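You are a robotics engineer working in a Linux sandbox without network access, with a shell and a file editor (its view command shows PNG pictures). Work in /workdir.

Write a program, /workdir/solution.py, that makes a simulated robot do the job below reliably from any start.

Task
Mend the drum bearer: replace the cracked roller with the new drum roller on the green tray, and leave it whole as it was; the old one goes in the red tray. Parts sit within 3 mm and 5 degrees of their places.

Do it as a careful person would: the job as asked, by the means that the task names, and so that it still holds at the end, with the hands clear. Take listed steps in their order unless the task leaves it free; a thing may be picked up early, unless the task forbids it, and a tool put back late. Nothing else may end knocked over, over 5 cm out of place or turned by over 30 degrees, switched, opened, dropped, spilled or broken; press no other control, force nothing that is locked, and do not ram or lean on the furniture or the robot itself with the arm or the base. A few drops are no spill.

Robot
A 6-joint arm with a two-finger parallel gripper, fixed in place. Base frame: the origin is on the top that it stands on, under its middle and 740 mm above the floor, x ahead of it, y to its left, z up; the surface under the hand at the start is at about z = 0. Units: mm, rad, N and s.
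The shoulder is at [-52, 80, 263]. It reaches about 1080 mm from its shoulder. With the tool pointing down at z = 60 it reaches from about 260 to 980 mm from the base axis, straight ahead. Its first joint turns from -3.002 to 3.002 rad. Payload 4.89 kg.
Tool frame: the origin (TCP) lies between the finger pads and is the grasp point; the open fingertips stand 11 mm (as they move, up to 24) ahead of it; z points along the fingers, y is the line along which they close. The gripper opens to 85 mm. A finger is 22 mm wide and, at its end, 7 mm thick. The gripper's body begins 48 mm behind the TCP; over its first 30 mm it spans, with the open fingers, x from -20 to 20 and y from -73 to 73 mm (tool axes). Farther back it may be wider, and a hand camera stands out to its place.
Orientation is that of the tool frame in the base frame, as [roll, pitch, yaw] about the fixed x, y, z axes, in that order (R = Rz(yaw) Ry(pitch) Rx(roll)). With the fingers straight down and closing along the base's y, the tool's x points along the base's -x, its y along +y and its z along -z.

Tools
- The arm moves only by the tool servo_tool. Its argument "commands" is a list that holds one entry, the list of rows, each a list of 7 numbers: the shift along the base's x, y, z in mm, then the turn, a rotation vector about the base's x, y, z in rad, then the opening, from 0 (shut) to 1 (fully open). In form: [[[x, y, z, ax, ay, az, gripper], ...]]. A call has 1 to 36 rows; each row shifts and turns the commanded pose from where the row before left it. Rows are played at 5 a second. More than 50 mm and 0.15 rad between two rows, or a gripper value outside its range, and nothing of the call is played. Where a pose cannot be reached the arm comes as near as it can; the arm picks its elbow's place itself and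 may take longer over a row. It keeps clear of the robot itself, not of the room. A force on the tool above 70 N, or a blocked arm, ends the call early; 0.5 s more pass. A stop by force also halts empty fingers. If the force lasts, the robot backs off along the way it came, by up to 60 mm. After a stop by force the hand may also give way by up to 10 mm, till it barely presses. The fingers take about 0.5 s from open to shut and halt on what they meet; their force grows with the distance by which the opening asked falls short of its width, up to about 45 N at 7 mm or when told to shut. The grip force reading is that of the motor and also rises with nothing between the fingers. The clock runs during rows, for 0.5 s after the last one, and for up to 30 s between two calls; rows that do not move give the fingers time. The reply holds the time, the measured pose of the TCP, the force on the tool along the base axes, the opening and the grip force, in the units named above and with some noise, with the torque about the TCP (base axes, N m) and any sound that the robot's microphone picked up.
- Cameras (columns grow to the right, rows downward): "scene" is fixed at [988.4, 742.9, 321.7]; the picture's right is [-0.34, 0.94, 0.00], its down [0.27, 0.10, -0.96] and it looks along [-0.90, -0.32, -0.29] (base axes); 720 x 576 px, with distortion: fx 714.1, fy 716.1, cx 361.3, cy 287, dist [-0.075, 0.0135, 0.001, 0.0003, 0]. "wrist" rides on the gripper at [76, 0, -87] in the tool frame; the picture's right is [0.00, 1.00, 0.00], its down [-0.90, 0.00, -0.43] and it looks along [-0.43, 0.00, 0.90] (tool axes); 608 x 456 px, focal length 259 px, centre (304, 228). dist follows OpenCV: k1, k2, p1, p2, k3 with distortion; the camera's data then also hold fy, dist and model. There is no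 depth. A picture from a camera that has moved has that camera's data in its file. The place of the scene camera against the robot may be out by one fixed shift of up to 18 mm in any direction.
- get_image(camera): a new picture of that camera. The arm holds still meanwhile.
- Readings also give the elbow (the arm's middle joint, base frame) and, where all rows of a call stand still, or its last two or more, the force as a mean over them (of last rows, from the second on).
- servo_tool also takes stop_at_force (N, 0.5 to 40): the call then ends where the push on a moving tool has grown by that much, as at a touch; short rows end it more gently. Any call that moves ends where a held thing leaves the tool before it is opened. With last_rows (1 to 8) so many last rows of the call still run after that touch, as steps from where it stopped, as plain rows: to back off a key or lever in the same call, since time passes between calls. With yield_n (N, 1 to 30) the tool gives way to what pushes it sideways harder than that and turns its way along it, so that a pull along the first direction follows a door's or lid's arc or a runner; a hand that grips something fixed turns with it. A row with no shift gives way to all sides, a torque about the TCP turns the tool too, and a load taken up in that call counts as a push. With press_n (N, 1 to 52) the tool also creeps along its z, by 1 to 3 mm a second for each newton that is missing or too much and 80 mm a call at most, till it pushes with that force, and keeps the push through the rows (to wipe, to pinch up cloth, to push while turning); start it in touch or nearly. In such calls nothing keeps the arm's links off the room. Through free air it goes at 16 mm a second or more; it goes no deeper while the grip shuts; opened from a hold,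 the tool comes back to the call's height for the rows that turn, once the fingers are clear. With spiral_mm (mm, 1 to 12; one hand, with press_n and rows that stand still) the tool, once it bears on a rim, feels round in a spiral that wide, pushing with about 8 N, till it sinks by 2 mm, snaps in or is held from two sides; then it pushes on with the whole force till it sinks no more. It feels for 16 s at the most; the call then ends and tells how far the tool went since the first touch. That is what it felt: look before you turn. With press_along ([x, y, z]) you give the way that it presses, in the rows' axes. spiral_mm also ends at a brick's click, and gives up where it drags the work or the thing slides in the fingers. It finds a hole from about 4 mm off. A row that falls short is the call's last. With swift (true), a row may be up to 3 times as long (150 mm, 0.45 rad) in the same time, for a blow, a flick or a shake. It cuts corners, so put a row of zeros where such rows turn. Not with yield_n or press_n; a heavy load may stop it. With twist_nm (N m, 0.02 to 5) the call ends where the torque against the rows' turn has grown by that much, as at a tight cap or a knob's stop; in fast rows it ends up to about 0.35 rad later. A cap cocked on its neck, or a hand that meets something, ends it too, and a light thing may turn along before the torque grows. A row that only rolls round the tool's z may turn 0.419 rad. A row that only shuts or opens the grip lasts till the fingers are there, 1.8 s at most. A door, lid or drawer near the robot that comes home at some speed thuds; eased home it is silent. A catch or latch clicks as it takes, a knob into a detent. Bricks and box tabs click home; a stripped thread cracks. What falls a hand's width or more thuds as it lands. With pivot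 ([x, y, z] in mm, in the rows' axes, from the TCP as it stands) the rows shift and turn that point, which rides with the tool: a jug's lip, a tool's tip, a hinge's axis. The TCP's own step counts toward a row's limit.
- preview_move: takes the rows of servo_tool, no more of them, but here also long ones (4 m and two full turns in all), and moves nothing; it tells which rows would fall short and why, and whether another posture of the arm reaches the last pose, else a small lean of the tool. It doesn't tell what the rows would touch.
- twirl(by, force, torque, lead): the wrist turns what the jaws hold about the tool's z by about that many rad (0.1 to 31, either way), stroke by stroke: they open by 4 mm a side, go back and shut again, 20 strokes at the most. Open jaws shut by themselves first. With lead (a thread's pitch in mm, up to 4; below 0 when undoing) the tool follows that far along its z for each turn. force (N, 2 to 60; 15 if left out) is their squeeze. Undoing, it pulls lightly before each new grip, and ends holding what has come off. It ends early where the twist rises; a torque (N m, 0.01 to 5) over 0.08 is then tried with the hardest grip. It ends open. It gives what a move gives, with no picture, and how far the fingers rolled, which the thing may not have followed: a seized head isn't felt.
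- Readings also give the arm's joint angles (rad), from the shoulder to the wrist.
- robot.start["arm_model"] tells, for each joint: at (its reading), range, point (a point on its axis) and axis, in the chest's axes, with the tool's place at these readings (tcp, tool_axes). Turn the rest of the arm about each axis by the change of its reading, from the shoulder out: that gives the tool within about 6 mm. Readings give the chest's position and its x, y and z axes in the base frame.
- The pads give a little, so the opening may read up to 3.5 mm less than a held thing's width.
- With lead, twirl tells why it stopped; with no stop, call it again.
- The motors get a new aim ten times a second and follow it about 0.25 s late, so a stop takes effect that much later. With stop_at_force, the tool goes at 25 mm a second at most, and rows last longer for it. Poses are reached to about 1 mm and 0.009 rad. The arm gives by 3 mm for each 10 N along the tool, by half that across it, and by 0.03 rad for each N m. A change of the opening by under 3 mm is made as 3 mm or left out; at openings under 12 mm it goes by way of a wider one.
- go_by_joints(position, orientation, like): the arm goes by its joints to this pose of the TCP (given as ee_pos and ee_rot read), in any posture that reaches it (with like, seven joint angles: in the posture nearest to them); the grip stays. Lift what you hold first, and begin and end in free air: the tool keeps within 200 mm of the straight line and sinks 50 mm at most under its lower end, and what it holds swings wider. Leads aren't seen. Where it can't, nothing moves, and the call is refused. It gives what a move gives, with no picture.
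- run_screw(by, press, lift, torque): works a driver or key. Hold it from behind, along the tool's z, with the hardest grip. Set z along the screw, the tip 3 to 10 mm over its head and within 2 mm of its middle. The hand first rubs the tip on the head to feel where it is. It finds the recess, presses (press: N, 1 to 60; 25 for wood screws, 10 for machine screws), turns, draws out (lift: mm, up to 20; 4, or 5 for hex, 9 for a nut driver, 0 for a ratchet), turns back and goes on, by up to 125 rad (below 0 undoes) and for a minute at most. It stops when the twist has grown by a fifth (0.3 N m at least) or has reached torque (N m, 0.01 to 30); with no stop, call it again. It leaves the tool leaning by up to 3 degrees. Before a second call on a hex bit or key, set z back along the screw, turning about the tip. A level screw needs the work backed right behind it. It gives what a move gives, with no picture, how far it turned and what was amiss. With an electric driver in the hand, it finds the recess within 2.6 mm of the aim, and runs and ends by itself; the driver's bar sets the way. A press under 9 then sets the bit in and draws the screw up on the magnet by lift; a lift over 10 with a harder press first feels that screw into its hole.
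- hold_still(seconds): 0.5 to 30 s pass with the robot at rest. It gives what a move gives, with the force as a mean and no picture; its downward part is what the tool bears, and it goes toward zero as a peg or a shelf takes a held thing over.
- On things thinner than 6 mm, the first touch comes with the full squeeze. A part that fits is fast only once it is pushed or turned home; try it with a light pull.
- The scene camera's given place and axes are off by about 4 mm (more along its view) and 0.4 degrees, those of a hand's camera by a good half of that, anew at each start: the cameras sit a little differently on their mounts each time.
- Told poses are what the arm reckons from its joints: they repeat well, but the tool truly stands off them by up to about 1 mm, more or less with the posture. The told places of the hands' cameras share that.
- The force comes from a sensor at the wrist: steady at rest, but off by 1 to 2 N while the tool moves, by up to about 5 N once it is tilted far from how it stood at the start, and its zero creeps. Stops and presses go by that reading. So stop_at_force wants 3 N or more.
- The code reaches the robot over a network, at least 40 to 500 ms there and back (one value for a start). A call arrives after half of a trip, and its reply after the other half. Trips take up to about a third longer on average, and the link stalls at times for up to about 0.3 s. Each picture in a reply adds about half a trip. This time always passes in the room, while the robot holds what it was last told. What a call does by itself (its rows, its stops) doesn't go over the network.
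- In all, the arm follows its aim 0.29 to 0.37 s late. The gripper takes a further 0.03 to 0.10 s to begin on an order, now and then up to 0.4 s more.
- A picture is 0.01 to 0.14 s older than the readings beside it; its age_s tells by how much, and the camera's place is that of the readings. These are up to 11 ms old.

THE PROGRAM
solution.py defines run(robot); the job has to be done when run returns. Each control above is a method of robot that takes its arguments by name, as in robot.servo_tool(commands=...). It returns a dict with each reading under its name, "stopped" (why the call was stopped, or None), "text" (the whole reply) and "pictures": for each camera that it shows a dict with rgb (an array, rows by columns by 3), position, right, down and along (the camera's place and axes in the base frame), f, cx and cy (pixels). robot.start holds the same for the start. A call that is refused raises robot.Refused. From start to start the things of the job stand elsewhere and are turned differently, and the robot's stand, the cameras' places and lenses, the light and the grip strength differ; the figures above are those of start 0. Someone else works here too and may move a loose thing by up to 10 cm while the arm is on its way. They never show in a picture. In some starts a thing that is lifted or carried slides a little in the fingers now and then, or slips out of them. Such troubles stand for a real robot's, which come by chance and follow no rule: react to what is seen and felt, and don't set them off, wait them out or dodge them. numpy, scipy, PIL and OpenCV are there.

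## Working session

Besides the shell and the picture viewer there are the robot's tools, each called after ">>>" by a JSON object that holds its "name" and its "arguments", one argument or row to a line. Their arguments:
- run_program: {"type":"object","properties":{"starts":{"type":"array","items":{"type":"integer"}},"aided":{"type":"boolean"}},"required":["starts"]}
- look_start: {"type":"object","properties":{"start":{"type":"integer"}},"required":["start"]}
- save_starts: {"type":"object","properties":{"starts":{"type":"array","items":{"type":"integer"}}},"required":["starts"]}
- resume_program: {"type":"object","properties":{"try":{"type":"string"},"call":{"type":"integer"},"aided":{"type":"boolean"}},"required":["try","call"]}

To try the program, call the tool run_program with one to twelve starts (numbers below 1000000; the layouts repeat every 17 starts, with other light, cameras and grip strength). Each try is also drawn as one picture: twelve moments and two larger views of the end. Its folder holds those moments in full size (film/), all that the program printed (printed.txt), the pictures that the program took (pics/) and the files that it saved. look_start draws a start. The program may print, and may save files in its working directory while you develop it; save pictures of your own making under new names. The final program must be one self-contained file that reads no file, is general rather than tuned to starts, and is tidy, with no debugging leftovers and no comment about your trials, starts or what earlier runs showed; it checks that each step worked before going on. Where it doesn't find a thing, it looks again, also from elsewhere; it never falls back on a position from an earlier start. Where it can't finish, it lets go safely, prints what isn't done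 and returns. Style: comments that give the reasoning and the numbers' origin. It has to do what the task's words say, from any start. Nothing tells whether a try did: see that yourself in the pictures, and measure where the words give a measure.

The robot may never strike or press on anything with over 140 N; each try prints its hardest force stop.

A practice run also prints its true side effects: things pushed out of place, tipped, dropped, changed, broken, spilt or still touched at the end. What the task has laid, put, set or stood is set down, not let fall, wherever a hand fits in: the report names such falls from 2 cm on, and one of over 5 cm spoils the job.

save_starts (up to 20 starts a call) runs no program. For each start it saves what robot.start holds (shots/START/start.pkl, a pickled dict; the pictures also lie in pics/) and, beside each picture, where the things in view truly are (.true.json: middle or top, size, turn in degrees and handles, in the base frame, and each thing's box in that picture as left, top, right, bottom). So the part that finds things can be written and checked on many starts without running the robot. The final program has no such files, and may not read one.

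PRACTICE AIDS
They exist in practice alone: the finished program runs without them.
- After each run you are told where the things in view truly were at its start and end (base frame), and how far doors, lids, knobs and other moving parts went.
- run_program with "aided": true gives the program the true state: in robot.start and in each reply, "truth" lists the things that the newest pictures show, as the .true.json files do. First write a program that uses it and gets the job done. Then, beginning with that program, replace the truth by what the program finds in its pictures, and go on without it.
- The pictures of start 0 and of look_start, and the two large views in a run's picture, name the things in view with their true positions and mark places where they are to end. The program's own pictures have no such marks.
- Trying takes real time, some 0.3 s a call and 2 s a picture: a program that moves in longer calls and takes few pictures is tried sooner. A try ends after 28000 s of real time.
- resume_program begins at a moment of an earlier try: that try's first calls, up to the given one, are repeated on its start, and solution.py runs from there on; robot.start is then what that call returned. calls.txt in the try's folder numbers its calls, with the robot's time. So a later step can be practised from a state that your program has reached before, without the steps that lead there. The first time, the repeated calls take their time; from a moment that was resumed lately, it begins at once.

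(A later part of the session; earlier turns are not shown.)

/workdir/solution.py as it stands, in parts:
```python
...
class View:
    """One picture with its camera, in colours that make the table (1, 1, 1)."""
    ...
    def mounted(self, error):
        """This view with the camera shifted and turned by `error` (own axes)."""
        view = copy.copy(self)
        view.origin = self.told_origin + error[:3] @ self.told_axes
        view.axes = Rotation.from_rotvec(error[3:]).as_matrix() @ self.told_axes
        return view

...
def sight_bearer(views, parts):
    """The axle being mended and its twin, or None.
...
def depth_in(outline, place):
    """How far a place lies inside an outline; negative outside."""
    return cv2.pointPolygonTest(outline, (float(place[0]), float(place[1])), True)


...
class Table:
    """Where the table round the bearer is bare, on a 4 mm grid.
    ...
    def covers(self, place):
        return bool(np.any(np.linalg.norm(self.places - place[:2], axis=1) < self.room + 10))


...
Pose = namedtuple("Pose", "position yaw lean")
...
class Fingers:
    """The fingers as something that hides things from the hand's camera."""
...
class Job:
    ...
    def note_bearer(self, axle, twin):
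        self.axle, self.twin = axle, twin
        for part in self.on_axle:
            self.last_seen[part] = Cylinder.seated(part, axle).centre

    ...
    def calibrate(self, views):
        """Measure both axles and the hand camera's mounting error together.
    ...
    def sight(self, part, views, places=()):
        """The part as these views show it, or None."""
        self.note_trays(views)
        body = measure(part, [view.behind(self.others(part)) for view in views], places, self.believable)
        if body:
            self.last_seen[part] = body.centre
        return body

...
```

```bash
cd /workdir && sed -n 178,532p solution.py
```

```text
class Cylinder:
    """A part at a pose.  The axis points to the end that belongs on top."""

    def __init__(self, part, centre, axis=UP):
        self.part, self.centre, self.axis = part, np.array(centre, float), unit(np.array(axis, float))
        # The shortest turn from upright to the axis; it varies smoothly as the
        # fit tilts the axis.  Upside down it is undefined, but the outline is the same.
        x, y, z = self.axis if self.axis[2] > -0.7 else -self.axis
        self.frame = np.array([[1 - x * x / (1 + z), -x * y / (1 + z), -x],
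                               [-x * y / (1 + z), 1 - y * y / (1 + z), -y], [x, y, z]])

    @classmethod
    def seated(cls, part, axle, lift=0.0):
        return cls(part, [axle[0], axle[1], part.seat + part.height / 2 + lift])

    @property
    def tilt(self):
        return float(np.arccos(np.clip(self.axis[2], -1, 1)))

    @property
    def slope(self):
        """The compass direction in which the axis is tilted."""
        return float(np.arctan2(self.axis[1], self.axis[0]))

    @property
    def underside(self):
        """Height of the lowest point."""
        return self.centre[2] - self.part.height / 2 * abs(self.axis[2]) - self.part.radius * np.sin(self.tilt)

    def flipped(self):
        return Cylinder(self.part, self.centre, -self.axis)

    def place(self, points):
        return self.centre + points @ self.frame

    def edges(self, view):
        # Blur makes a round outline look about 0.2 mm smaller than it is.
        radius, half = self.part.radius - 0.2, self.part.height / 2
        eye = self.frame @ (view.origin - self.centre)
        turn = np.linspace(0, 2 * np.pi, 48, endpoint=False)
        out = np.column_stack([heading(turn), 0 * turn])
        along = np.cross(UP, out)
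        side_seen = out @ eye > radius
        points, tangents, discs = [], [], []
        for end in (1, -1):
            # A rim is on the outline where just one of its two faces is seen.
            end_seen = end * eye[2] > half
            points.append((out * radius + end * half * UP)[side_seen != end_seen])
            tangents.append(along[side_seen != end_seen])
            if self.part.disc and end * eye[2] - half > 0.3 * np.linalg.norm(eye):
                discs.append(Edge(out * self.part.disc + end * half * UP, along, "light"))
        if np.hypot(*eye[:2]) > radius + 0.3 * abs(eye[2]):
            # Seen from aslant, two straight flanks join the rims.
            for sign in (1, -1):
                flank = np.arctan2(eye[1], eye[0]) + sign * np.arccos(radius / np.hypot(*eye[:2]))
                points.append([[*heading(flank) * radius, z] for z in np.linspace(-0.6, 0.6, 4) * half])
                tangents.append([UP] * 4)
        layer = "dark" if self.part.disc else self.part.colour
        return [Edge(np.vstack(points), np.vstack(tangents), layer)] + discs

    def hides(self, eye, points):
        """Which of the points lie behind this body, with 1.5 mm to spare."""
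        start = (points - self.centre) @ self.frame.T
        way = self.frame @ (eye - self.centre) - start
        hidden = np.zeros(len(points), bool)
        for z in np.linspace(-0.5, 0.5, 5) * self.part.height:
            share = (z - start[:, 2]) / np.where(abs(way[:, 2]) > 1e-6, way[:, 2], 1e-6)
            crossing = start[:, :2] + share[:, None] * way[:, :2]
            # It must be 2 mm in front, so as not to hide what stands on it.
            hidden |= (share * np.linalg.norm(way, axis=1) > 2) & (np.hypot(*crossing.T) < self.part.radius + 1.5)
        return hidden


class Plate:
    """The top face of the bearer's plate, given by its two axles."""

    def __init__(self, axle, other_axle, lift=0.0):
        self.centre = np.append((axle + other_axle) / 2, PLATE_TOP + lift)
        x, y = unit(axle - other_axle)
        self.frame = np.array([[x, y, 0], [-y, x, 0], UP])

    def place(self, points):
        return self.centre + points @ self.frame

    def edges(self, view):
        long = [[x * PLATE_LENGTH, y * PLATE_WIDTH, 0] for y in (-0.5, 0.5) for x in np.linspace(-0.47, 0.47, 24)]
        short = [[x * PLATE_LENGTH, y * PLATE_WIDTH, 0] for x in (-0.5, 0.5) for y in np.linspace(-0.42, 0.42, 8)]
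        tangents = [[1, 0, 0]] * len(long) + [[0, 1, 0]] * len(short)
        # Bright steel mirrors the room, so it may be lighter or darker than the table.
        return [Edge(np.array(long + short), np.array(tangents, float), None)]

    def distance(self, places):
        """How far places lie outside the plate, seen from above."""
        local = (np.asarray(places)[..., :2] - self.centre[:2]) @ self.frame[:2, :2].T
        return np.linalg.norm(np.maximum(abs(local) - [PLATE_LENGTH / 2, PLATE_WIDTH / 2], 0), axis=-1)


Match = namedtuple("Match", "points normals targets sought")


def match(view, body, covers, reach):
    """Search the picture across the body's visible edges, `reach` px either way."""
    steps = np.arange(-reach - 1.5, reach + 1.6, 0.5)
    middle = view.project(body.centre)
    points, normals, targets, sought = [], [], [], 0
    for edge in body.edges(view):
        world = body.place(edge.points)
        pixels = view.project(world)
        seen = view.shows(pixels)
        for cover in covers + view.covers:
            seen &= ~cover.hides(view.origin, world)
        along = unit(view.project(body.place(edge.points + 0.1 * edge.tangents)) - pixels + 1e-9)[seen]
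        pixels = pixels[seen]
        normal = along[:, ::-1] * [1, -1]
        normal *= np.where(((pixels - middle) * normal).sum(axis=1) < 0, -1, 1)[:, None]
        lines = pixels[:, None] + steps[:, None] * normal[:, None]
        # Three parallel lines are averaged against the grain.
        lines = np.stack([lines + side * along[:, None] for side in (-1, 0, 1)])
        colours = np.stack([view.sample(plane, lines).mean(axis=0) for plane in view.planes], axis=-1)
        slope = np.linalg.norm(colours[:, 3:-1] - colours[:, 1:-3], axis=-1)
        # An edge lies where the colour changes fastest; it counts by how far the
        # body's own layer falls across it, with a mild liking for near ones.
        fall = slope[:, 1:-1]
        if edge.layer:
            profile = view.sample(view.layers[edge.layer], lines).mean(axis=0)
            fall = profile[:, :-6] - profile[:, 6:]
        peaks = (slope[:, 1:-1] >= slope[:, :-2]) & (slope[:, 1:-1] > slope[:, 2:]) & (fall > 0.035)
        hit = np.flatnonzero(peaks.any(axis=1))
        best = (peaks * fall / (1 + (steps[3:-3] / reach) ** 2))[hit].argmax(axis=1)
        before, top, after = (slope[hit, best + k] for k in range(3))
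        offset = steps[3:-3][best] + 0.25 * (before - after) / (before - 2 * top + after)
        points.append(edge.points[seen][hit])
        normals.append(normal[hit])
        targets.append((pixels[hit] * normal[hit]).sum(axis=1) + offset)
        sought += len(pixels)
    return Match(np.vstack(points), np.vstack(normals), np.concatenate(targets), sought)


def match_all(scene, reach):
    """`scene` lists (view, bodies); later bodies may hide earlier ones."""
    return [match(view, body, bodies[i + 1:], reach) for view, bodies in scene for i, body in enumerate(bodies)]


def misfits(scene, matches):
    pairs = [(view, body) for view, bodies in scene for body in bodies]
    return [(view.project(body.place(m.points)) * m.normals).sum(axis=1) - m.targets
            for (view, body), m in zip(pairs, matches)]


def support(scene):
    """The share of the edge points that the pictures confirm to within a pixel."""
    matches = match_all(scene, 2)
    confirmed = sum((abs(misfit) < 1).sum() for misfit in misfits(scene, matches))
    return confirmed / max(30 * len(scene), sum(m.sought for m in matches))


def fit(scene_at, start, spread, reaches=(8, 4, 2, 2)):
    """Find the values for which scene_at(values) lies on the pictures' edges.

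    Gauss-Newton with Cauchy weights, so that fingers and shadows don't pull.
    `spread` says how far each value may well be from `start`; it decides only
    what the pictures leave open.  Returns the values and their support.
    """
    start, spread = np.array(start, float), np.array(spread, float)
    values = start.copy()
    for reach in reaches:
        matches = match_all(scene_at(values), reach)
        now = np.concatenate(misfits(scene_at(values), matches))
        slopes = np.column_stack([(np.concatenate(misfits(scene_at(values + nudge), matches)) - now) * 100
                                  for nudge in np.diag(spread / 100)])
        drift, step = (values - start) / spread, np.zeros(len(start))
        for width in (reach, reach / 2, reach / 4, reach / 4):
            weighted = slopes.T / (1 + ((now + slopes @ step) / width) ** 2)
            step = -np.linalg.solve(weighted @ slopes + np.eye(len(start)), weighted @ now + drift)
        values += step * spread
    return values, support(scene_at(values))


def stack(axle, parts=(NEW_ROLLER, COLLAR, CAP), lift=0.0):
    return [Cylinder.seated(part, axle, lift) for part in parts]


def fit_part(views, guess, spread, tilt_spread, reaches):
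    """Fit a part's centre and axis, starting from the Cylinder `guess`."""
    def posed(values):
        return Cylinder(guess.part, values[:3], guess.axis + values[3:] @ guess.frame[:2])

    values, score = fit(lambda values: [(view, [posed(values)]) for view in views],
                        [*guess.centre, 0, 0], [*spread, tilt_spread, tilt_spread], reaches)
    return posed(values), score


def fit_held(view, guess, closing):
    """Fit a part between the pads, where it can only slide and swivel about `closing`."""
    across = unit(np.cross(closing, guess.axis))

    def posed(values):
        return Cylinder(guess.part, guess.centre + values[:3] @ [across, guess.axis, closing],
                        guess.axis * np.cos(values[3]) + across * np.sin(values[3]))

    values, score = fit(lambda values: [(view, [posed(values)])], [0] * 4, [2, 2, 0.7, 0.1], (6, 3, 2, 2))
    return posed(values), score


# ------------------------------------------------------------- finding things

# True parts get a support of 0.75 to 1.  The leaflet's drawings stay under
# 0.35, and the clutter on the floor beside the table under 0.65.
CONFIRMED, CERTAIN = 0.5, 0.8


def looks_cracked(view, roller):
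    """The cracked roller is brown and tan all over, a sound one black and white."""
    ring = np.column_stack([heading(np.linspace(0, 2 * np.pi, 24)) * 25.5, np.full(24, roller.part.height / 2)])
    return view.sample(view.mask("brown"), view.project(roller.place(ring))).mean() > 0.45


def closed_end_up(view, cap):
    """The cap with its axis toward its closed end; None if the view can't tell.

    The open end shows the bore, 9 mm wide and under half as light as the ring
    round it.  On the closed end the middle is as light as the rest.
    """
    sight = unit(view.origin - cap.centre)
    cap = cap if cap.axis @ sight > 0 else cap.flipped()
    middle = cap.centre + cap.axis * CAP.height / 2
    circle = heading(np.linspace(0, 2 * np.pi, 16, endpoint=False)) @ cap.frame[:2]
    inner, outer = middle + 2 * circle, middle + 7.3 * circle
    if cap.axis @ sight < 0.45 or any(cover.hides(view.origin, inner).any() for cover in view.covers):
        return None
    bore, ring = (np.median(view.sample(view.layers["light"], view.project(points))) for points in (inner, outer))
    return cap.flipped() if bore < 0.72 * ring else cap


def sight_stacks(view):
    """Places of complete stacks (roller, collar, cap) in a picture."""
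    fits = [fit(lambda axle: [(view, stack(axle))], place[:2], [10, 10], (4, 2, 2))
            for place in view.sightings(CAP, CAP.seat + CAP.height / 2)]
    return [axle for axle, score in sorted(fits, key=lambda f: -f[1]) if score > CONFIRMED]


def fit_bearer(views, axle, twin, parts, height_spread=0.3):
    """Fit the plate, the sound twin stack and `parts` on the axle being mended."""
    def axles(values):
        return values[:2] + AXLE_SPACING * heading(values[2]), values[:2]

    def scene_at(values):
        (axle, twin), lift = axles(values), values[3]
        bodies = [Plate(axle, twin, lift), *stack(twin, lift=lift), *stack(axle, parts, lift)]
        return [(view, bodies) for view in views]

    values, score = fit(scene_at, [*twin, np.arctan2(*(axle - twin)[::-1]), 0], [5, 5, 0.15, height_spread])
    return *axles(values), score


def sight_bearer(views, parts):
    """The axle being mended and its twin, or None.

    Finds the sound stack, then tries the plate all round it.  The height is
    left free, as the camera may be up to 10 mm off along its view.
    """
    for view in views:
        for twin in sight_stacks(view):
            if not looks_cracked(view, stack(twin)[0]):
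                fits = [fit_bearer([view], twin + heading(angle), twin, parts, 6)
                        for angle in np.arange(0, 2 * np.pi, 0.15)]
                axle, twin, score = max(fits, key=lambda f: f[2])
                if score > 0.65 and (OLD_ROLLER not in parts or looks_cracked(view, stack(axle)[0])):
                    return axle, twin
    return None


def sight_tray(view, colour):
    """Outline of as much of a tray (260 x 220 mm) as the picture shows, or None."""
    for hull in view.patches(colour)[:4]:
        corners = [view.on_level(pixel, TRAY_RIM / 2) for pixel in hull[:, 0]]
        if all(corner is not None for corner in corners):
            outline = np.array(corners, np.float32)[:, :2].copy()
            if cv2.contourArea(outline) > 12000 and max(cv2.minAreaRect(outline)[1]) < 330:
                return outline
    return None


def middle_of(outline):
    moments = cv2.moments(outline)
    return np.array([moments["m10"], moments["m01"]]) / moments["m00"]


def tray_hints(view, colour):
    outline = sight_tray(view, colour)
    return [] if outline is None else [middle_of(outline)]


def depth_in(outline, place):
    """How far a place lies inside an outline; negative outside."""
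    return cv2.pointPolygonTest(outline, (float(place[0]), float(place[1])), True)


def measure(part, views, places, believable):
    """The part's pose in two or more views, or None.

    Starts from the given places and from every patch of the part's colour:
    upright first, and on its side if that doesn't fit well.
    believable(body, support) has the last word on each fit.
    """
    def attempts(guesses):
        fits = [fit_part(views, guess, [12, 12, 12], 0.3, (10, 5, 2, 2)) for guess in guesses]
        return [(body if body.axis[2] >= 0 else body.flipped(), score) for body, score in fits
                if believable(body, score)
                and (not part.disc or any(looks_cracked(view, body) for view in views) == (part is OLD_ROLLER))]

    def seen_at(z):
        return [place for view in views for place in view.sightings(part, z)]

    fits = attempts(Cylinder(part, place) for place in [*places, *seen_at(part.height / 2 + TRAY_FLOOR)])
    if not any(score > 0.9 and body.tilt < UPRIGHT for body, score in fits):
        fits += attempts(Cylinder(part, place, [*heading(angle), rise]) for place in seen_at(part.radius + 2)
                         for angle in np.arange(6) * np.pi / 3 for rise in (0.1, 1.0))
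    return max(fits, key=lambda f: f[1], default=[None])[0]


class Table:
    """Where the table round the bearer is bare, on a 4 mm grid.

    Bare is what is grey, about as light as the table and free of edges.  The
    plate counts as bare, since its shape is known anyway.
    """

    def __init__(self, views, plate):
        steps = np.arange(-320, 321, 4.0)
        grid = np.stack([*np.meshgrid(plate.centre[0] + steps, plate.centre[1] + steps),
                         np.zeros((len(steps),) * 2)], axis=-1)
        bare = plate.distance(grid) < 30
        for view in views:
            pixels = view.project(grid)
            light = view.sample(view.layers["light"], pixels)
            colour = np.max([view.sample(view.layers[name], pixels) for name in COLOURS], axis=0)
            contrast = ndimage.maximum_filter(light, 3) - ndimage.minimum_filter(light, 3)
            bare |= view.shows(pixels) & (abs(light - 1) < 0.45) & (colour < 0.04) & (contrast < 0.1)
        room = 4 * ndimage.distance_transform_edt(np.pad(bare, 1))[1:-1, 1:-1]
        # Half of the open hand is 50 mm wide at the fingertips.  The leaflet's
        # blank fields are smaller than that, so they drop out here too.
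        self.places, self.room = grid[room > 55][:, :2], room[room > 55]
        # The leaflet stands close on one side of the bearer; the other is open.
        weights = (self.room - 55) * (plate.distance(self.places) > 55)
        x, y = weights @ (self.places - plate.centre[:2])
        self.open_side = float(np.arctan2(y, x))

    def covers(self, place):
        return bool(np.any(np.linalg.norm(self.places - place[:2], axis=1) < self.room + 10))


# -------------------------------------------------------------------- the arm
```

```bash
cd /workdir && sed -n 532,958p solution.py; cat runs/044_start48/pics/004_wrist.json
```

```text
class Mishap(Exception):
    """A step went wrong; looking again and repeating it may mend that."""


class Unfinished(Exception):
    """The job can't be carried on."""


# From the arm's model: where its upright axis stands, and how far the tool's
# line passes beside that axis.
FIRST_JOINT, WRIST_OFFSET = np.array([60.0, 0.0]), 134.0
FULLY_OPEN = 85.0
STILL = [0.0] * 6

# `yaw` is the side that the hand's camera is on; `lean` tips the fingers
# toward that side, about the line along which they close.
Pose = namedtuple("Pose", "position yaw lean")


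def attitude(yaw, lean):
    return Rotation.from_euler("ZYX", [yaw, -lean, np.pi])


def azimuth(place):
    return float(np.arctan2(place[1] - FIRST_JOINT[1], place[0] - FIRST_JOINT[0]))


def inward(place):
    """The yaw with the camera toward the base; turns of the hand count from here."""
    return azimuth(place) + np.pi


def wrap(angle):
    return (angle + np.pi) % (2 * np.pi) - np.pi


def untwisted(place, yaw, limit=np.pi):
    """The yaw within half a turn of that at which the last joint is mid-range."""
    middle = inward(place) - np.arcsin(min(1.0, WRIST_OFFSET / gap(place, FIRST_JOINT)))
    return float(middle + np.clip(wrap(yaw - middle), -limit, limit))


def turn_for(place, yaw):
    """How far the hand must turn from inward; the last joint ends at 3.05 rad."""
    return untwisted(place, yaw, 2.95) - inward(place)


def over(place, z, turn=0.0, lean=0.0):
    return Pose(np.array([place[0], place[1], z], float), inward(place) + turn, lean)


def raised(pose, by):
    return pose._replace(position=pose.position + by * UP)


def at_least(pose, z):
    return raised(pose, max(0.0, z - pose.position[2]))


def rows_between(start, goal, step, turn, start_attitude):
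    """Rows of at most `step` mm and `turn` rad along a straight way."""
    way, yaw, lean = goal.position - start.position, goal.yaw - start.yaw, goal.lean - start.lean
    count = int(max(1, np.ceil(np.linalg.norm(way) / step), np.ceil(np.hypot(yaw, lean) / turn)))
    attitudes = [start_attitude] + [attitude(start.yaw + yaw * share, start.lean + lean * share)
                                    for share in np.arange(1, count + 1) / count]
    return [[*way / count, *(b * a.inv()).as_rotvec()] for a, b in zip(attitudes, attitudes[1:])]


def fingertip(width):
    """How far the fingertips stand ahead of the TCP; they swing back as they open."""
    return float(np.interp(width, [0, 28, 58, 85], [24, 23.7, 19.4, 11]))


def hand_outline(pose, width):
    """Points on those sides of the hand that may meet something beside a part."""
    fingers = [(x, side * (width / 2 + out), fingertip(width) - back) for x in (-11, 0, 11) for side in (-1, 1)
               for out, back in ((0, 0), (8, 0), (14, 20), (24, 40))]
    knuckles = [(x, y, -48) for x in (-20, 20) for y in np.linspace(-73, 73, 9)]
    wrist = [(-45, y, z) for y in (-25, 0, 25) for z in range(-80, -260, -20)]
    camera = [(x, y, -65) for x in (55, 75, 95) for y in (-20, 0, 20)]
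    return pose.position + attitude(pose.yaw, pose.lean).apply(fingers + knuckles + wrist + camera)


class Fingers:
    """The fingers as something that hides things from the hand's camera."""

    def __init__(self, pose, width):
        self.position, self.to_tool, self.width = pose.position, attitude(pose.yaw, pose.lean).inv(), width

    def hides(self, eye, points):
        start = (points - self.position) @ self.to_tool.as_matrix().T
        way = self.to_tool.apply(eye - self.position) - start
        hidden = np.zeros(len(points), bool)
        for x in (-11, 11):
            # Where the line of sight passes the fingers' two narrow sides.
            # From their tips backward the links spread out by about 0.7 to 1.
            share = (x - start[:, 0]) / np.where(abs(way[:, 0]) > 1e-6, way[:, 0], 1e-6)
            _, y, z = (start + share[:, None] * way).T
            back, out = fingertip(self.width) + 1 - z, abs(y) - self.width / 2
            hidden |= (share > 0) & (share < 1) & (back > 0) & ((out > 0) | (z < -48)) & (out < 12 + 0.7 * back)
        return hidden


class Arm:
    """Moves, grips and listens."""

    def __init__(self, robot):
        self.robot, self.reply = robot, robot.start
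        self.opening = FULLY_OPEN
        self.held_width = None      # while set, every call checks that the part is still there
        self.last_click = None      # "pop" as the cap comes off, "snap" as it takes

    @property
    def pose(self):
        position = np.array(self.reply["ee_pos"], float)
        yaw, pitch, _ = Rotation.from_euler("xyz", self.reply["ee_rot"]).as_euler("ZYX")
        return Pose(position, untwisted(position, yaw), -pitch)

    @property
    def push(self):
        """The force with which the hand bears down; negative for a pull."""
        return self.reply.get("mean force", self.reply["wrist_force"])[2]

    def send(self, rows, openings=None, **options):
        """Play rows of shift and turn; tells whether they were stopped early."""
        openings = openings or [self.opening] * len(rows)
        self.opening = openings[-1]
        commands = [[*map(float, row), opening / FULLY_OPEN] for row, opening in zip(rows, openings)]
        self.reply = self.robot.servo_tool(commands=[commands], **options)
        self.last_click = [self.last_click, *re.findall("pop|snap", str(self.reply.get("heard")))][-1]
        if self.held_width and abs(self.reply["grip_width"] - self.held_width) > 4:
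            self.held_width = None
            raise Mishap("it slipped in the fingers")
        return bool(self.reply["stopped"])

    def play(self, rows, touch=None):
        """Play any number of rows and a still one, since the arm follows 0.35 s late."""
        rows = [*rows, STILL]
        options = {"stop_at_force": touch} if touch else {}
        return any(self.send(rows[i:i + 36], **options) for i in range(0, len(rows), 36))

    def shift(self, z, step, touch=None):
        """Go up or down from the commanded pose, as is right when in contact."""
        count = max(1, int(np.ceil(abs(z) / step)))
        return self.play([[0, 0, z / count, 0, 0, 0]] * count, touch)

    def feel_down(self, depth, touch=4):
        """Go down till something is felt.  At 5 mm/s even steel is met without a jolt."""
        return self.shift(-depth, 1, touch)

    def rows_to(self, goal, step):
        """Rows from the measured pose to the goal; they also take out any roll."""
        return rows_between(self.pose, goal, step, 0.12, Rotation.from_euler("xyz", self.reply["ee_rot"]))

    def move(self, goal, step=40.0):
        """Go straight through free air.  A second go takes out what a press has left."""
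        for _ in range(2):
            if self.play(self.rows_to(goal, step)):
                raise Mishap("the arm was stopped on its way")
            if np.linalg.norm(self.pose.position - goal.position) < 3:
                return
        raise Mishap("the arm fell short of its goal")

    def ease_down(self, goal):
        """Go down to a pose by feel; tells whether something was in the way."""
        if self.play(self.rows_to(goal, 2.0), touch=7):
            return True
        # The arm's aim moves in steps of about 1 mm along each axis, so only
        # an error of over half a step can be taken out.
        for _ in range(3):
            error = goal.position - self.pose.position
            error[abs(error) < 0.6] = 0
            if not error.any():
                break
            self.play([[*error, 0, 0, 0]])
        return False

    def reaches(self, poses):
        """Can the arm go through these poses, turning the way that move() would?"""
        rows = [[*map(float, row), 1.0] for start, goal in zip([self.pose, *poses], poses)
                for row in rows_between(start, goal, 1000, 1.5, attitude(start.yaw, start.lean))]
        return "would fall short" not in self.robot.preview_move(commands=[rows])["text"]

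    def set_fingers(self, opening):
        self.held_width = None
        self.send([STILL] * 2, [min(opening, FULLY_OPEN)] * 2)


# -------------------------------------------------------------------- the job

HIGH = 320.0        # TCP height that passes over the leaflet (265 mm)
LOOK = 100.0        # TCP height for close looks: the fingertips clear the caps (69 mm)
CARRY = 80.0        # height of a carried part's underside, over the caps too
FINGER_PLAY = 16.0  # the fingers go down this much wider than the part
# Near its base the arm can't point straight down, but can with leaning fingers.
LEANS = (0.0, 0.26, 0.44, 0.61)
# Leaning farther back brings the camera down to the stacks, farther forward
# the wrist down to the table.
LEAN_BACK, LEAN_FORWARD = -0.3, 1.1


def span(body, yaw):
    """The width that the pads close on: the diameter, or the height if they face the part's ends."""
    by_ends = abs(body.axis[:2] @ heading(yaw + np.pi / 2)) > 0.7
    return body.part.height if by_ends else 2 * body.part.radius


def grasp_pose(body, yaw, lean, aside):
    """The pose in which the pads close on the part.

    The fingertips' lowest corner comes 7 mm under its middle, but stays 2 mm
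    over what it rests on; a finger is 22 mm wide.  A point 5 mm from the tip
    is put on the part's middle line, or `aside` from it to keep off a wall.
    """
    lowest = max(body.underside + 2, body.centre[2] - 7)
    pads = np.append(body.centre[:2] + aside * heading(yaw), lowest + 11 * abs(np.sin(lean)) + 5 * np.cos(lean))
    return Pose(pads - attitude(yaw, lean).apply([0, 0, fingertip(span(body, yaw)) - 5]), yaw, lean)


class Hold:
    """How a part sits in the hand."""

    def __init__(self, body, pose):
        self.part = body.part
        self.offset, self.axis = attitude(pose.yaw, pose.lean).inv().apply([body.centre - pose.position, body.axis])
        # The lean that brings the part nearest to upright.  One that is upside
        # down is turned forward, where the hand can go farther.  For one that
        # is held by its ends, leaning is of no use.
        upright = wrap(np.arctan2(self.axis[0], -self.axis[2]) - 1.5) + 1.5 if abs(self.axis[1]) < 0.7 else 0.0
        self.lean = float(np.clip(upright, LEAN_BACK, LEAN_FORWARD))

    def body(self, pose):
        offset, axis = attitude(pose.yaw, pose.lean).apply([self.offset, self.axis])
        return Cylinder(self.part, pose.position + offset, axis)

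    def pose(self, place, underside, turn=0.0, lean=None):
        """The pose that holds the part over a place; by default as upright as can be."""
        pose = Pose(np.zeros(3), inward(place) + turn, self.lean if lean is None else lean)
        body = self.body(pose)
        return pose._replace(position=np.array([*(place[:2] - body.centre[:2]), underside - body.underside]))


class Job:
    def __init__(self, robot):
        self.robot, self.arm = robot, Arm(robot)
        self.mount = np.zeros(6)            # the hand camera's mounting error
        self.axle = self.twin = None        # the axle being mended, and the other one
        self.on_axle = [OLD_ROLLER, COLLAR, CAP]
        self.last_seen = {}                 # part: its middle
        self.trays = {}                     # colour: outline
        self.bumps = []                     # where a finger met something unseen
        self.table = None
        self.hold = None

    @property
    def plate(self):
        return Plate(self.axle, self.twin)

    def others(self, part):
        """All other parts, where they were last seen."""
        loose = [Cylinder(other, place) for other, place in self.last_seen.items() if other is not part]
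        return stack(self.twin) + loose

    def is_on_axle(self, body):
        return gap(body.centre, self.axle) < 6 and body.underside > PLATE_TOP + 5

    def is_threaded(self):
        """Does the axle reach into the held part, going by the hand's pose?"""
        body = self.hold.body(self.arm.pose)
        return self.is_on_axle(body) and body.underside < AXLE_TOP + 1

    # ---- looking round from above

    def look(self):
        fingers = Fingers(self.arm.pose, self.arm.reply["grip_width"])
        return View(self.robot.get_image(camera="wrist")["pictures"]["wrist"], [fingers]).mounted(self.mount)

    def look_from(self, poses):
        views = []
        for pose in poses:
            self.arm.move(pose)
            views.append(self.look())
        return views

    def climb(self):
        """Get up high.  Over the bearer the way is known to be free."""
        pose = self.arm.pose
        if pose.position[2] < HIGH - 30 and self.axle is not None:
            self.arm.move(over(self.axle, max(LOOK + 15, pose.position[2]), lean=LEANS[1]))
            self.arm.move(over(self.axle, HIGH, lean=LEANS[1]))
        elif pose.position[2] < HIGH - 5:
            self.arm.move(at_least(pose, HIGH))

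    def way_round(self, angle, radius):
        """High poses that swing round the base in short chords instead of cutting across it."""
        start = azimuth(self.arm.pose.position)
        angles = np.linspace(start, angle, 2 + int(abs(angle - start) / 0.6))[1:]
        return [over(FIRST_JOINT + radius * heading(a), HIGH, lean=LEANS[1]) for a in angles]

    def come_down(self):
        if self.arm.pose.position[2] > 200:
            for pose in self.way_round(azimuth(self.axle), 460)[:-1]:
                self.arm.move(pose)
            self.arm.move(over(self.axle, HIGH, lean=LEANS[1]))
            self.arm.move(over(self.axle, LOOK + 15, lean=LEANS[1]))

    def look_from_above(self, place):
        """Two views, about 120 mm apart, from where the arm can be when high up."""
        self.climb()
        views = []
        for side in (-0.12, 0.12):
            way = self.way_round(azimuth(place) + side, np.clip(gap(place, FIRST_JOINT), 460, 700))
            if self.arm.reaches(way):
                for pose in way:
                    self.arm.move(pose)
                views.append(self.look())
        return views

    def search(self, what, examine, hints, near=None):
        """Look from above until examine(views) finds something, and return that.

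        First near the given place, then where hints(view) point in the scene
        camera's picture, and at last along an arc round the base.
        """
        def lookouts():
            if near is not None:
                yield near
            yield from hints(View(self.robot.get_image(camera="scene")["pictures"]["scene"]))[:3]
            middle = self.robot.start["ee_pos"] if self.axle is None else self.axle
            for swing, radius in ((0, 460), (0.5, 460), (0.3, 700), (-0.3, 700), (-0.5, 460), (-1, 500), (1, 500)):
                yield FIRST_JOINT + radius * heading(azimuth(middle) + swing)

        for place in lookouts():
            views = self.look_from_above(place)
            if len(views) == 2 and (found := examine(views)):
                return found
        raise Unfinished(f"the {what} is nowhere to be seen")

    # ---- the bearer and the trays

    def note_bearer(self, axle, twin):
        self.axle, self.twin = axle, twin
        for part in self.on_axle:
            self.last_seen[part] = Cylinder.seated(part, axle).centre

    def find_bearer(self):
        """Find the bearer from above, come down over it and return the views."""
        def examine(views):
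            if axles := sight_bearer(views, self.on_axle):
                self.note_bearer(*axles)
                return views
            return None

        views = self.search("bearer", examine, sight_stacks, self.axle)
        self.come_down()
        return views

    def calibrate(self, views):
        """Measure both axles and the hand camera's mounting error together.

        The camera sits some mm off its told place, and a bore leaves 0.3 mm
        of play.  Seen with the hand turned and leaning, the stacks stay put
        only for the true mounting, which fixes all to about 0.3 mm.
        """
        for turn, lean in ((0.0, LEANS[2]), (1.3, 0.0), (-1.3, 0.0)):
            pose = over(self.axle, LOOK + 10, turn, lean)
            if self.arm.reaches([pose]):
                views = views + self.look_from([pose])

        def scene_at(values):
            bodies = stack(values[6:8]) + stack(values[8:])
            return [(view.mounted(values[:6]), bodies) for view in views]

        values, score = fit(scene_at, [0] * 6 + [*self.axle, *self.twin], [3] * 3 + [0.006] * 3 + [6] * 4,
                            (14, 8, 4, 2, 2))
        if len(views) < 3 or score < 0.75 or abs(gap(values[6:8], values[8:]) - AXLE_SPACING) > 2:
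            raise Mishap("the views of the bearer don't agree")
        self.mount = values[:6]
        self.note_bearer(values[6:8], values[8:])

    def bearer_in_place(self, views, parts):
        """Follow the bearer, which stands loose.  False if it has gone far."""
        axle, twin, score = fit_bearer(views, self.axle, self.twin, parts)
        # One or two views give the twin stack to 0.3 mm, but a bare axle only to
        # 1.2 mm, by the plate's edges.  Within twice that the survey is the better measure.
        if score > CONFIRMED and (gap(twin, self.twin) > 0.8 or gap(axle, self.axle) > 2.4):
            self.note_bearer(axle, twin)
        return score > CONFIRMED

    def note_trays(self, views):
        """Keep each tray's fullest outline, unless a view shows the tray beyond it."""
        for view in views:
            for colour in ("red", "green"):
                seen, known = sight_tray(view, colour), self.trays.get(colour)
                if seen is not None and (known is None or cv2.contourArea(seen) > cv2.contourArea(known)
                                         or min(depth_in(known, corner) for corner in seen) < -20):
                    self.trays[colour] = seen

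    def find_red_tray(self, near=None):
        def examine(views):
            self.note_trays(views)
            return "red" in self.trays

        self.trays.pop("red", None)
        self.search("red tray", examine, lambda view: tray_hints(view, "red"), near)

    def survey(self):
        """Find the bearer, the red tray and the new roller before anything is taken apart."""
        for _ in range(3):
            try:
                views = self.find_bearer()
                self.calibrate(views)
                break
            except Mishap as mishap:
                print(f"Survey: {mishap}; looking again.")
                self.arm.move(raised(self.arm.pose, 10))
        else:
            raise Unfinished("the bearer could not be measured")
        views = [view.mounted(self.mount) for view in views]
        self.table = Table(views, self.plate)
        if not self.sight(NEW_ROLLER, views):
            self.search(NEW_ROLLER.name, lambda views: self.sight(NEW_ROLLER, views),
                        lambda view: tray_hints(view, "green"))
        if "red" not in self.trays:
            self.find_red_tray()

{"position": [260.9, -355.3, 424.5], "right": [0.8717, 0.49, -0.0006], "down": [0.4818, -0.8569, 0.1836], "along": [0.0894, -0.1603, -0.983], "f": 259.2, "cx": 304.0, "cy": 228.0, "age_s": 0.045}
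```

```bash
cd /workdir && cat > replay_survey.py <<'EOF'
import sys, glob, json, os, numpy as np, cv2, importlib.util
from scipy.spatial.transform import Rotation
spec=importlib.util.spec_from_file_location('S', sys.argv[1]); S=importlib.util.module_from_spec(spec); spec.loader.exec_module(S)
CAM=np.array([[0,1,0],[-0.9026,0,-0.4305],[-0.4305,0,0.9026]])
def load(p):
    d=json.load(open(p[:-4]+'.json')); d['rgb']=cv2.imread(p)[...,::-1]
    A=np.array([d['right'],d['down'],d['along']]); R=Rotation.from_matrix(A.T@CAM)
    pos=np.array(d['position'])-R.apply([76,0,-87]); yaw,pitch,_=R.as_euler('ZYX')
    return S.View(d,[S.Fingers(S.Pose(pos,yaw,-pitch),85)]),pos
class R: start={}
def one(run):
    ps=sorted(glob.glob(run+'/pics/*_wrist.png'))[1:8]
    vs=[load(p) for p in ps]
    k=next(i for i,(v,p) in enumerate(vs) if p[2]<200)
    high=[v for v,p in vs[k-2:k]]; 
    j=S.Job(R()); ax=None
    for s in range(0,k-1,2):
        high=[v for v,p in vs[s:s+2]]; ax=S.sight_bearer(high,j.on_axle)
        if ax: break
    j.note_bearer(*ax)
    low=[v for v,p in vs[k:k+3] if p[2]<200]
    j.look_from=lambda poses:[low.pop(0)] if low else []
    j.arm.reaches=lambda p:True
    j.calibrate(high)
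    views=[v.mounted(j.mount) for v in high]
    j.table=S.Table(views,j.plate)
    log=[]; ob=j.believable
    def b(body,score):
        ok=ob(body,score)
        if ok: log.append((np.round(body.centre).tolist(),round(body.tilt,2),round(score,2),j.table.covers(body.centre)))
        return ok
    j.believable=b
    body=j.sight(S.NEW_ROLLER,views)
    g=j.trays.get('green')
    return run, None if body is None else (np.round(body.centre).tolist(), round(body.tilt,2)), None if g is None or body is None else round(S.depth_in(g,body.centre)), log[:3]
if __name__=='__main__':
    from multiprocessing import Pool
    def safe(r):
        try: return one(r)
        except Exception as e: return r,'ERR',repr(e)
    with Pool(4) as p:
        for r in p.imap(safe,sys.argv[2:]): print(*r)
EOF
nproc; timeout 550 python3 replay_survey.py solution.py runs/044_start* runs/037_start* runs/027_start*
```

```text
2
runs/044_start41 ([-37.0, 347.0, 16.0], 0.0) 88 [([-37.0, 347.0, 16.0], 0.0, np.float64(1.0), False), ([-37.0, 347.0, 16.0], 0.0, np.float64(1.0), False)]
runs/044_start42 ([-117.0, 258.0, 14.0], 0.0) 88 [([-117.0, 258.0, 14.0], 0.0, np.float64(1.0), False), ([-117.0, 258.0, 14.0], 0.0, np.float64(1.0), False)]
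runs/044_start43 ([-92.0, 271.0, 15.0], 0.01) 88 [([-92.0, 271.0, 15.0], 0.01, np.float64(1.0), False), ([-92.0, 271.0, 15.0], 0.01, np.float64(1.0), False)]
runs/044_start44 ([-23.0, 333.0, 16.0], 0.02) 88 [([-23.0, 333.0, 16.0], 0.02, np.float64(1.0), False), ([-23.0, 333.0, 16.0], 0.02, np.float64(1.0), False)]
runs/044_start45 ([-94.0, 272.0, 15.0], 0.0) 62 [([-94.0, 272.0, 15.0], 0.0, np.float64(1.0), False), ([-94.0, 272.0, 15.0], 0.0, np.float64(1.0), False)]
runs/044_start46 ([-26.0, 345.0, 15.0], 0.02) 88 [([-26.0, 345.0, 15.0], 0.02, np.float64(1.0), False), ([-26.0, 345.0, 15.0], 0.02, np.float64(1.0), False)]
runs/044_start47 None None []
runs/044_start48 ([115.0, -195.0, 46.0], 1.2) -130 [([115.0, -195.0, 46.0], 1.2, np.float64(0.62), True)]
runs/044_start49 ([-44.0, 353.0, 15.0], 0.01) 88 [([-44.0, 353.0, 15.0], 0.01, np.float64(1.0), False), ([-44.0, 353.0, 15.0], 0.01, np.float64(1.0), False)]
runs/044_start50 None None []
runs/044_start51 ([-86.0, 267.0, 16.0], 0.03) 89 [([-86.0, 267.0, 16.0], 0.03, np.float64(1.0), False), ([-86.0, 267.0, 16.0], 0.03, np.float64(1.0), False)]
runs/044_start52 ([255.0, -91.0, 16.0], 0.01) 35 [([255.0, -91.0, 16.0], 0.01, np.float64(1.0), False), ([255.0, -91.0, 16.0], 0.01, np.float64(1.0), False)]
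runs/037_start29 ([-27.0, 346.0, 15.0], 0.02) 75 [([-27.0, 346.0, 15.0], 0.02, np.float64(1.0), False), ([-27.0, 346.0, 15.0], 0.02, np.float64(1.0), False)]
runs/037_start30 None None []
runs/037_start31 ([268.0, -12.0, 16.0], 0.02) 16 [([268.0, -12.0, 16.0], 0.02, np.float64(1.0), False)]
runs/037_start32 ([-44.0, 353.0, 15.0], 0.01) 88 [([-44.0, 353.0, 15.0], 0.01, np.float64(1.0), False), ([-44.0, 353.0, 15.0], 0.01, np.float64(1.0), False)]
runs/037_start33 None None []
runs/037_start34 ([-87.0, 269.0, 14.0], 0.01) 88 [([-87.0, 269.0, 14.0], 0.01, np.float64(1.0), False), ([-87.0, 269.0, 14.0], 0.01, np.float64(1.0), False)]
runs/037_start35 ([256.0, -90.0, 14.0], 0.03) 38 [([256.0, -90.0, 14.0], 0.03, np.float64(1.0), False), ([256.0, -90.0, 14.0], 0.03, np.float64(1.0), False)]
runs/037_start36 ([258.0, -239.0, 15.0], 0.01) 69 [([258.0, -239.0, 15.0], 0.01, np.float64(0.98), False), ([258.0, -239.0, 15.0], 0.01, np.float64(0.98), False)]
runs/037_start37 ([-116.0, 240.0, 15.0], 0.02) 89 [([-116.0, 240.0, 15.0], 0.02, np.float64(1.0), False), ([-116.0, 240.0, 15.0], 0.02, np.float64(1.0), False)]
runs/037_start38 ([-64.0, 330.0, 14.0], 0.0) 88 [([-64.0, 330.0, 14.0], 0.0, np.float64(1.0), False), ([-64.0, 330.0, 14.0], 0.0, np.float64(1.0), False)]
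runs/037_start39 ([-115.0, 251.0, 16.0], 0.01) 89 [([-115.0, 251.0, 16.0], 0.01, np.float64(1.0), False), ([-115.0, 251.0, 16.0], 0.01, np.float64(1.0), False)]
runs/037_start40 None None []
runs/027_start17 ([-86.0, 269.0, 16.0], 0.02) 74 [([-86.0, 269.0, 16.0], 0.02, np.float64(1.0), False), ([-86.0, 269.0, 16.0], 0.02, np.float64(1.0), False)]
runs/027_start18 None None []
runs/027_start19 ([259.0, -239.0, 16.0], 0.01) 56 [([259.0, -239.0, 16.0], 0.01, np.float64(0.98), False), ([259.0, -239.0, 16.0], 0.01, np.float64(0.98), False)]
runs/027_start20 ([-116.0, 241.0, 15.0], 0.02) 89 [([-116.0, 241.0, 15.0], 0.02, np.float64(1.0), False), ([-116.0, 241.0, 15.0], 0.02, np.float64(1.0), False)]
runs/027_start21 ([-65.0, 333.0, 16.0], 0.01) 88 [([-65.0, 333.0, 16.0], 0.01, np.float64(1.0), False), ([-65.0, 333.0, 16.0], 0.01, np.float64(1.0), False)]
runs/027_start22 ([-116.0, 251.0, 15.0], 0.01) 89 [([-116.0, 251.0, 15.0], 0.01, np.float64(1.0), False), ([-116.0, 251.0, 15.0], 0.01, np.float64(1.0), False)]
runs/027_start23 ([195.0, 169.0, 16.0], 0.03) 26 [([195.0, 169.0, 16.0], 0.03, np.float64(1.0), False)]
runs/027_start24 ([-37.0, 346.0, 14.0], 0.0) 88 [([-37.0, 346.0, 14.0], 0.0, np.float64(1.0), False), ([-37.0, 346.0, 14.0], 0.0, np.float64(1.0), False)]
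runs/027_start25 ([-118.0, 261.0, 16.0], 0.01) 54 [([-118.0, 261.0, 16.0], 0.01, np.float64(1.0), False), ([-118.0, 261.0, 16.0], 0.01, np.float64(1.0), False)]
runs/027_start26 ([-92.0, 271.0, 15.0], 0.01) 88 [([-92.0, 271.0, 15.0], 0.01, np.float64(1.0), False), ([-92.0, 271.0, 15.0], 0.01, np.float64(1.0), False)]
runs/027_start27 ([-23.0, 333.0, 16.0], 0.02) 76 [([-23.0, 333.0, 16.0], 0.02, np.float64(1.0), False), ([-23.0, 333.0, 16.0], 0.02, np.float64(1.0), False)]
runs/027_start28 ([-95.0, 272.0, 15.0], 0.01) 88 [([-95.0, 272.0, 15.0], 0.01, np.float64(1.0), False), ([-95.0, 272.0, 15.0], 0.01, np.float64(1.0), False)]
```

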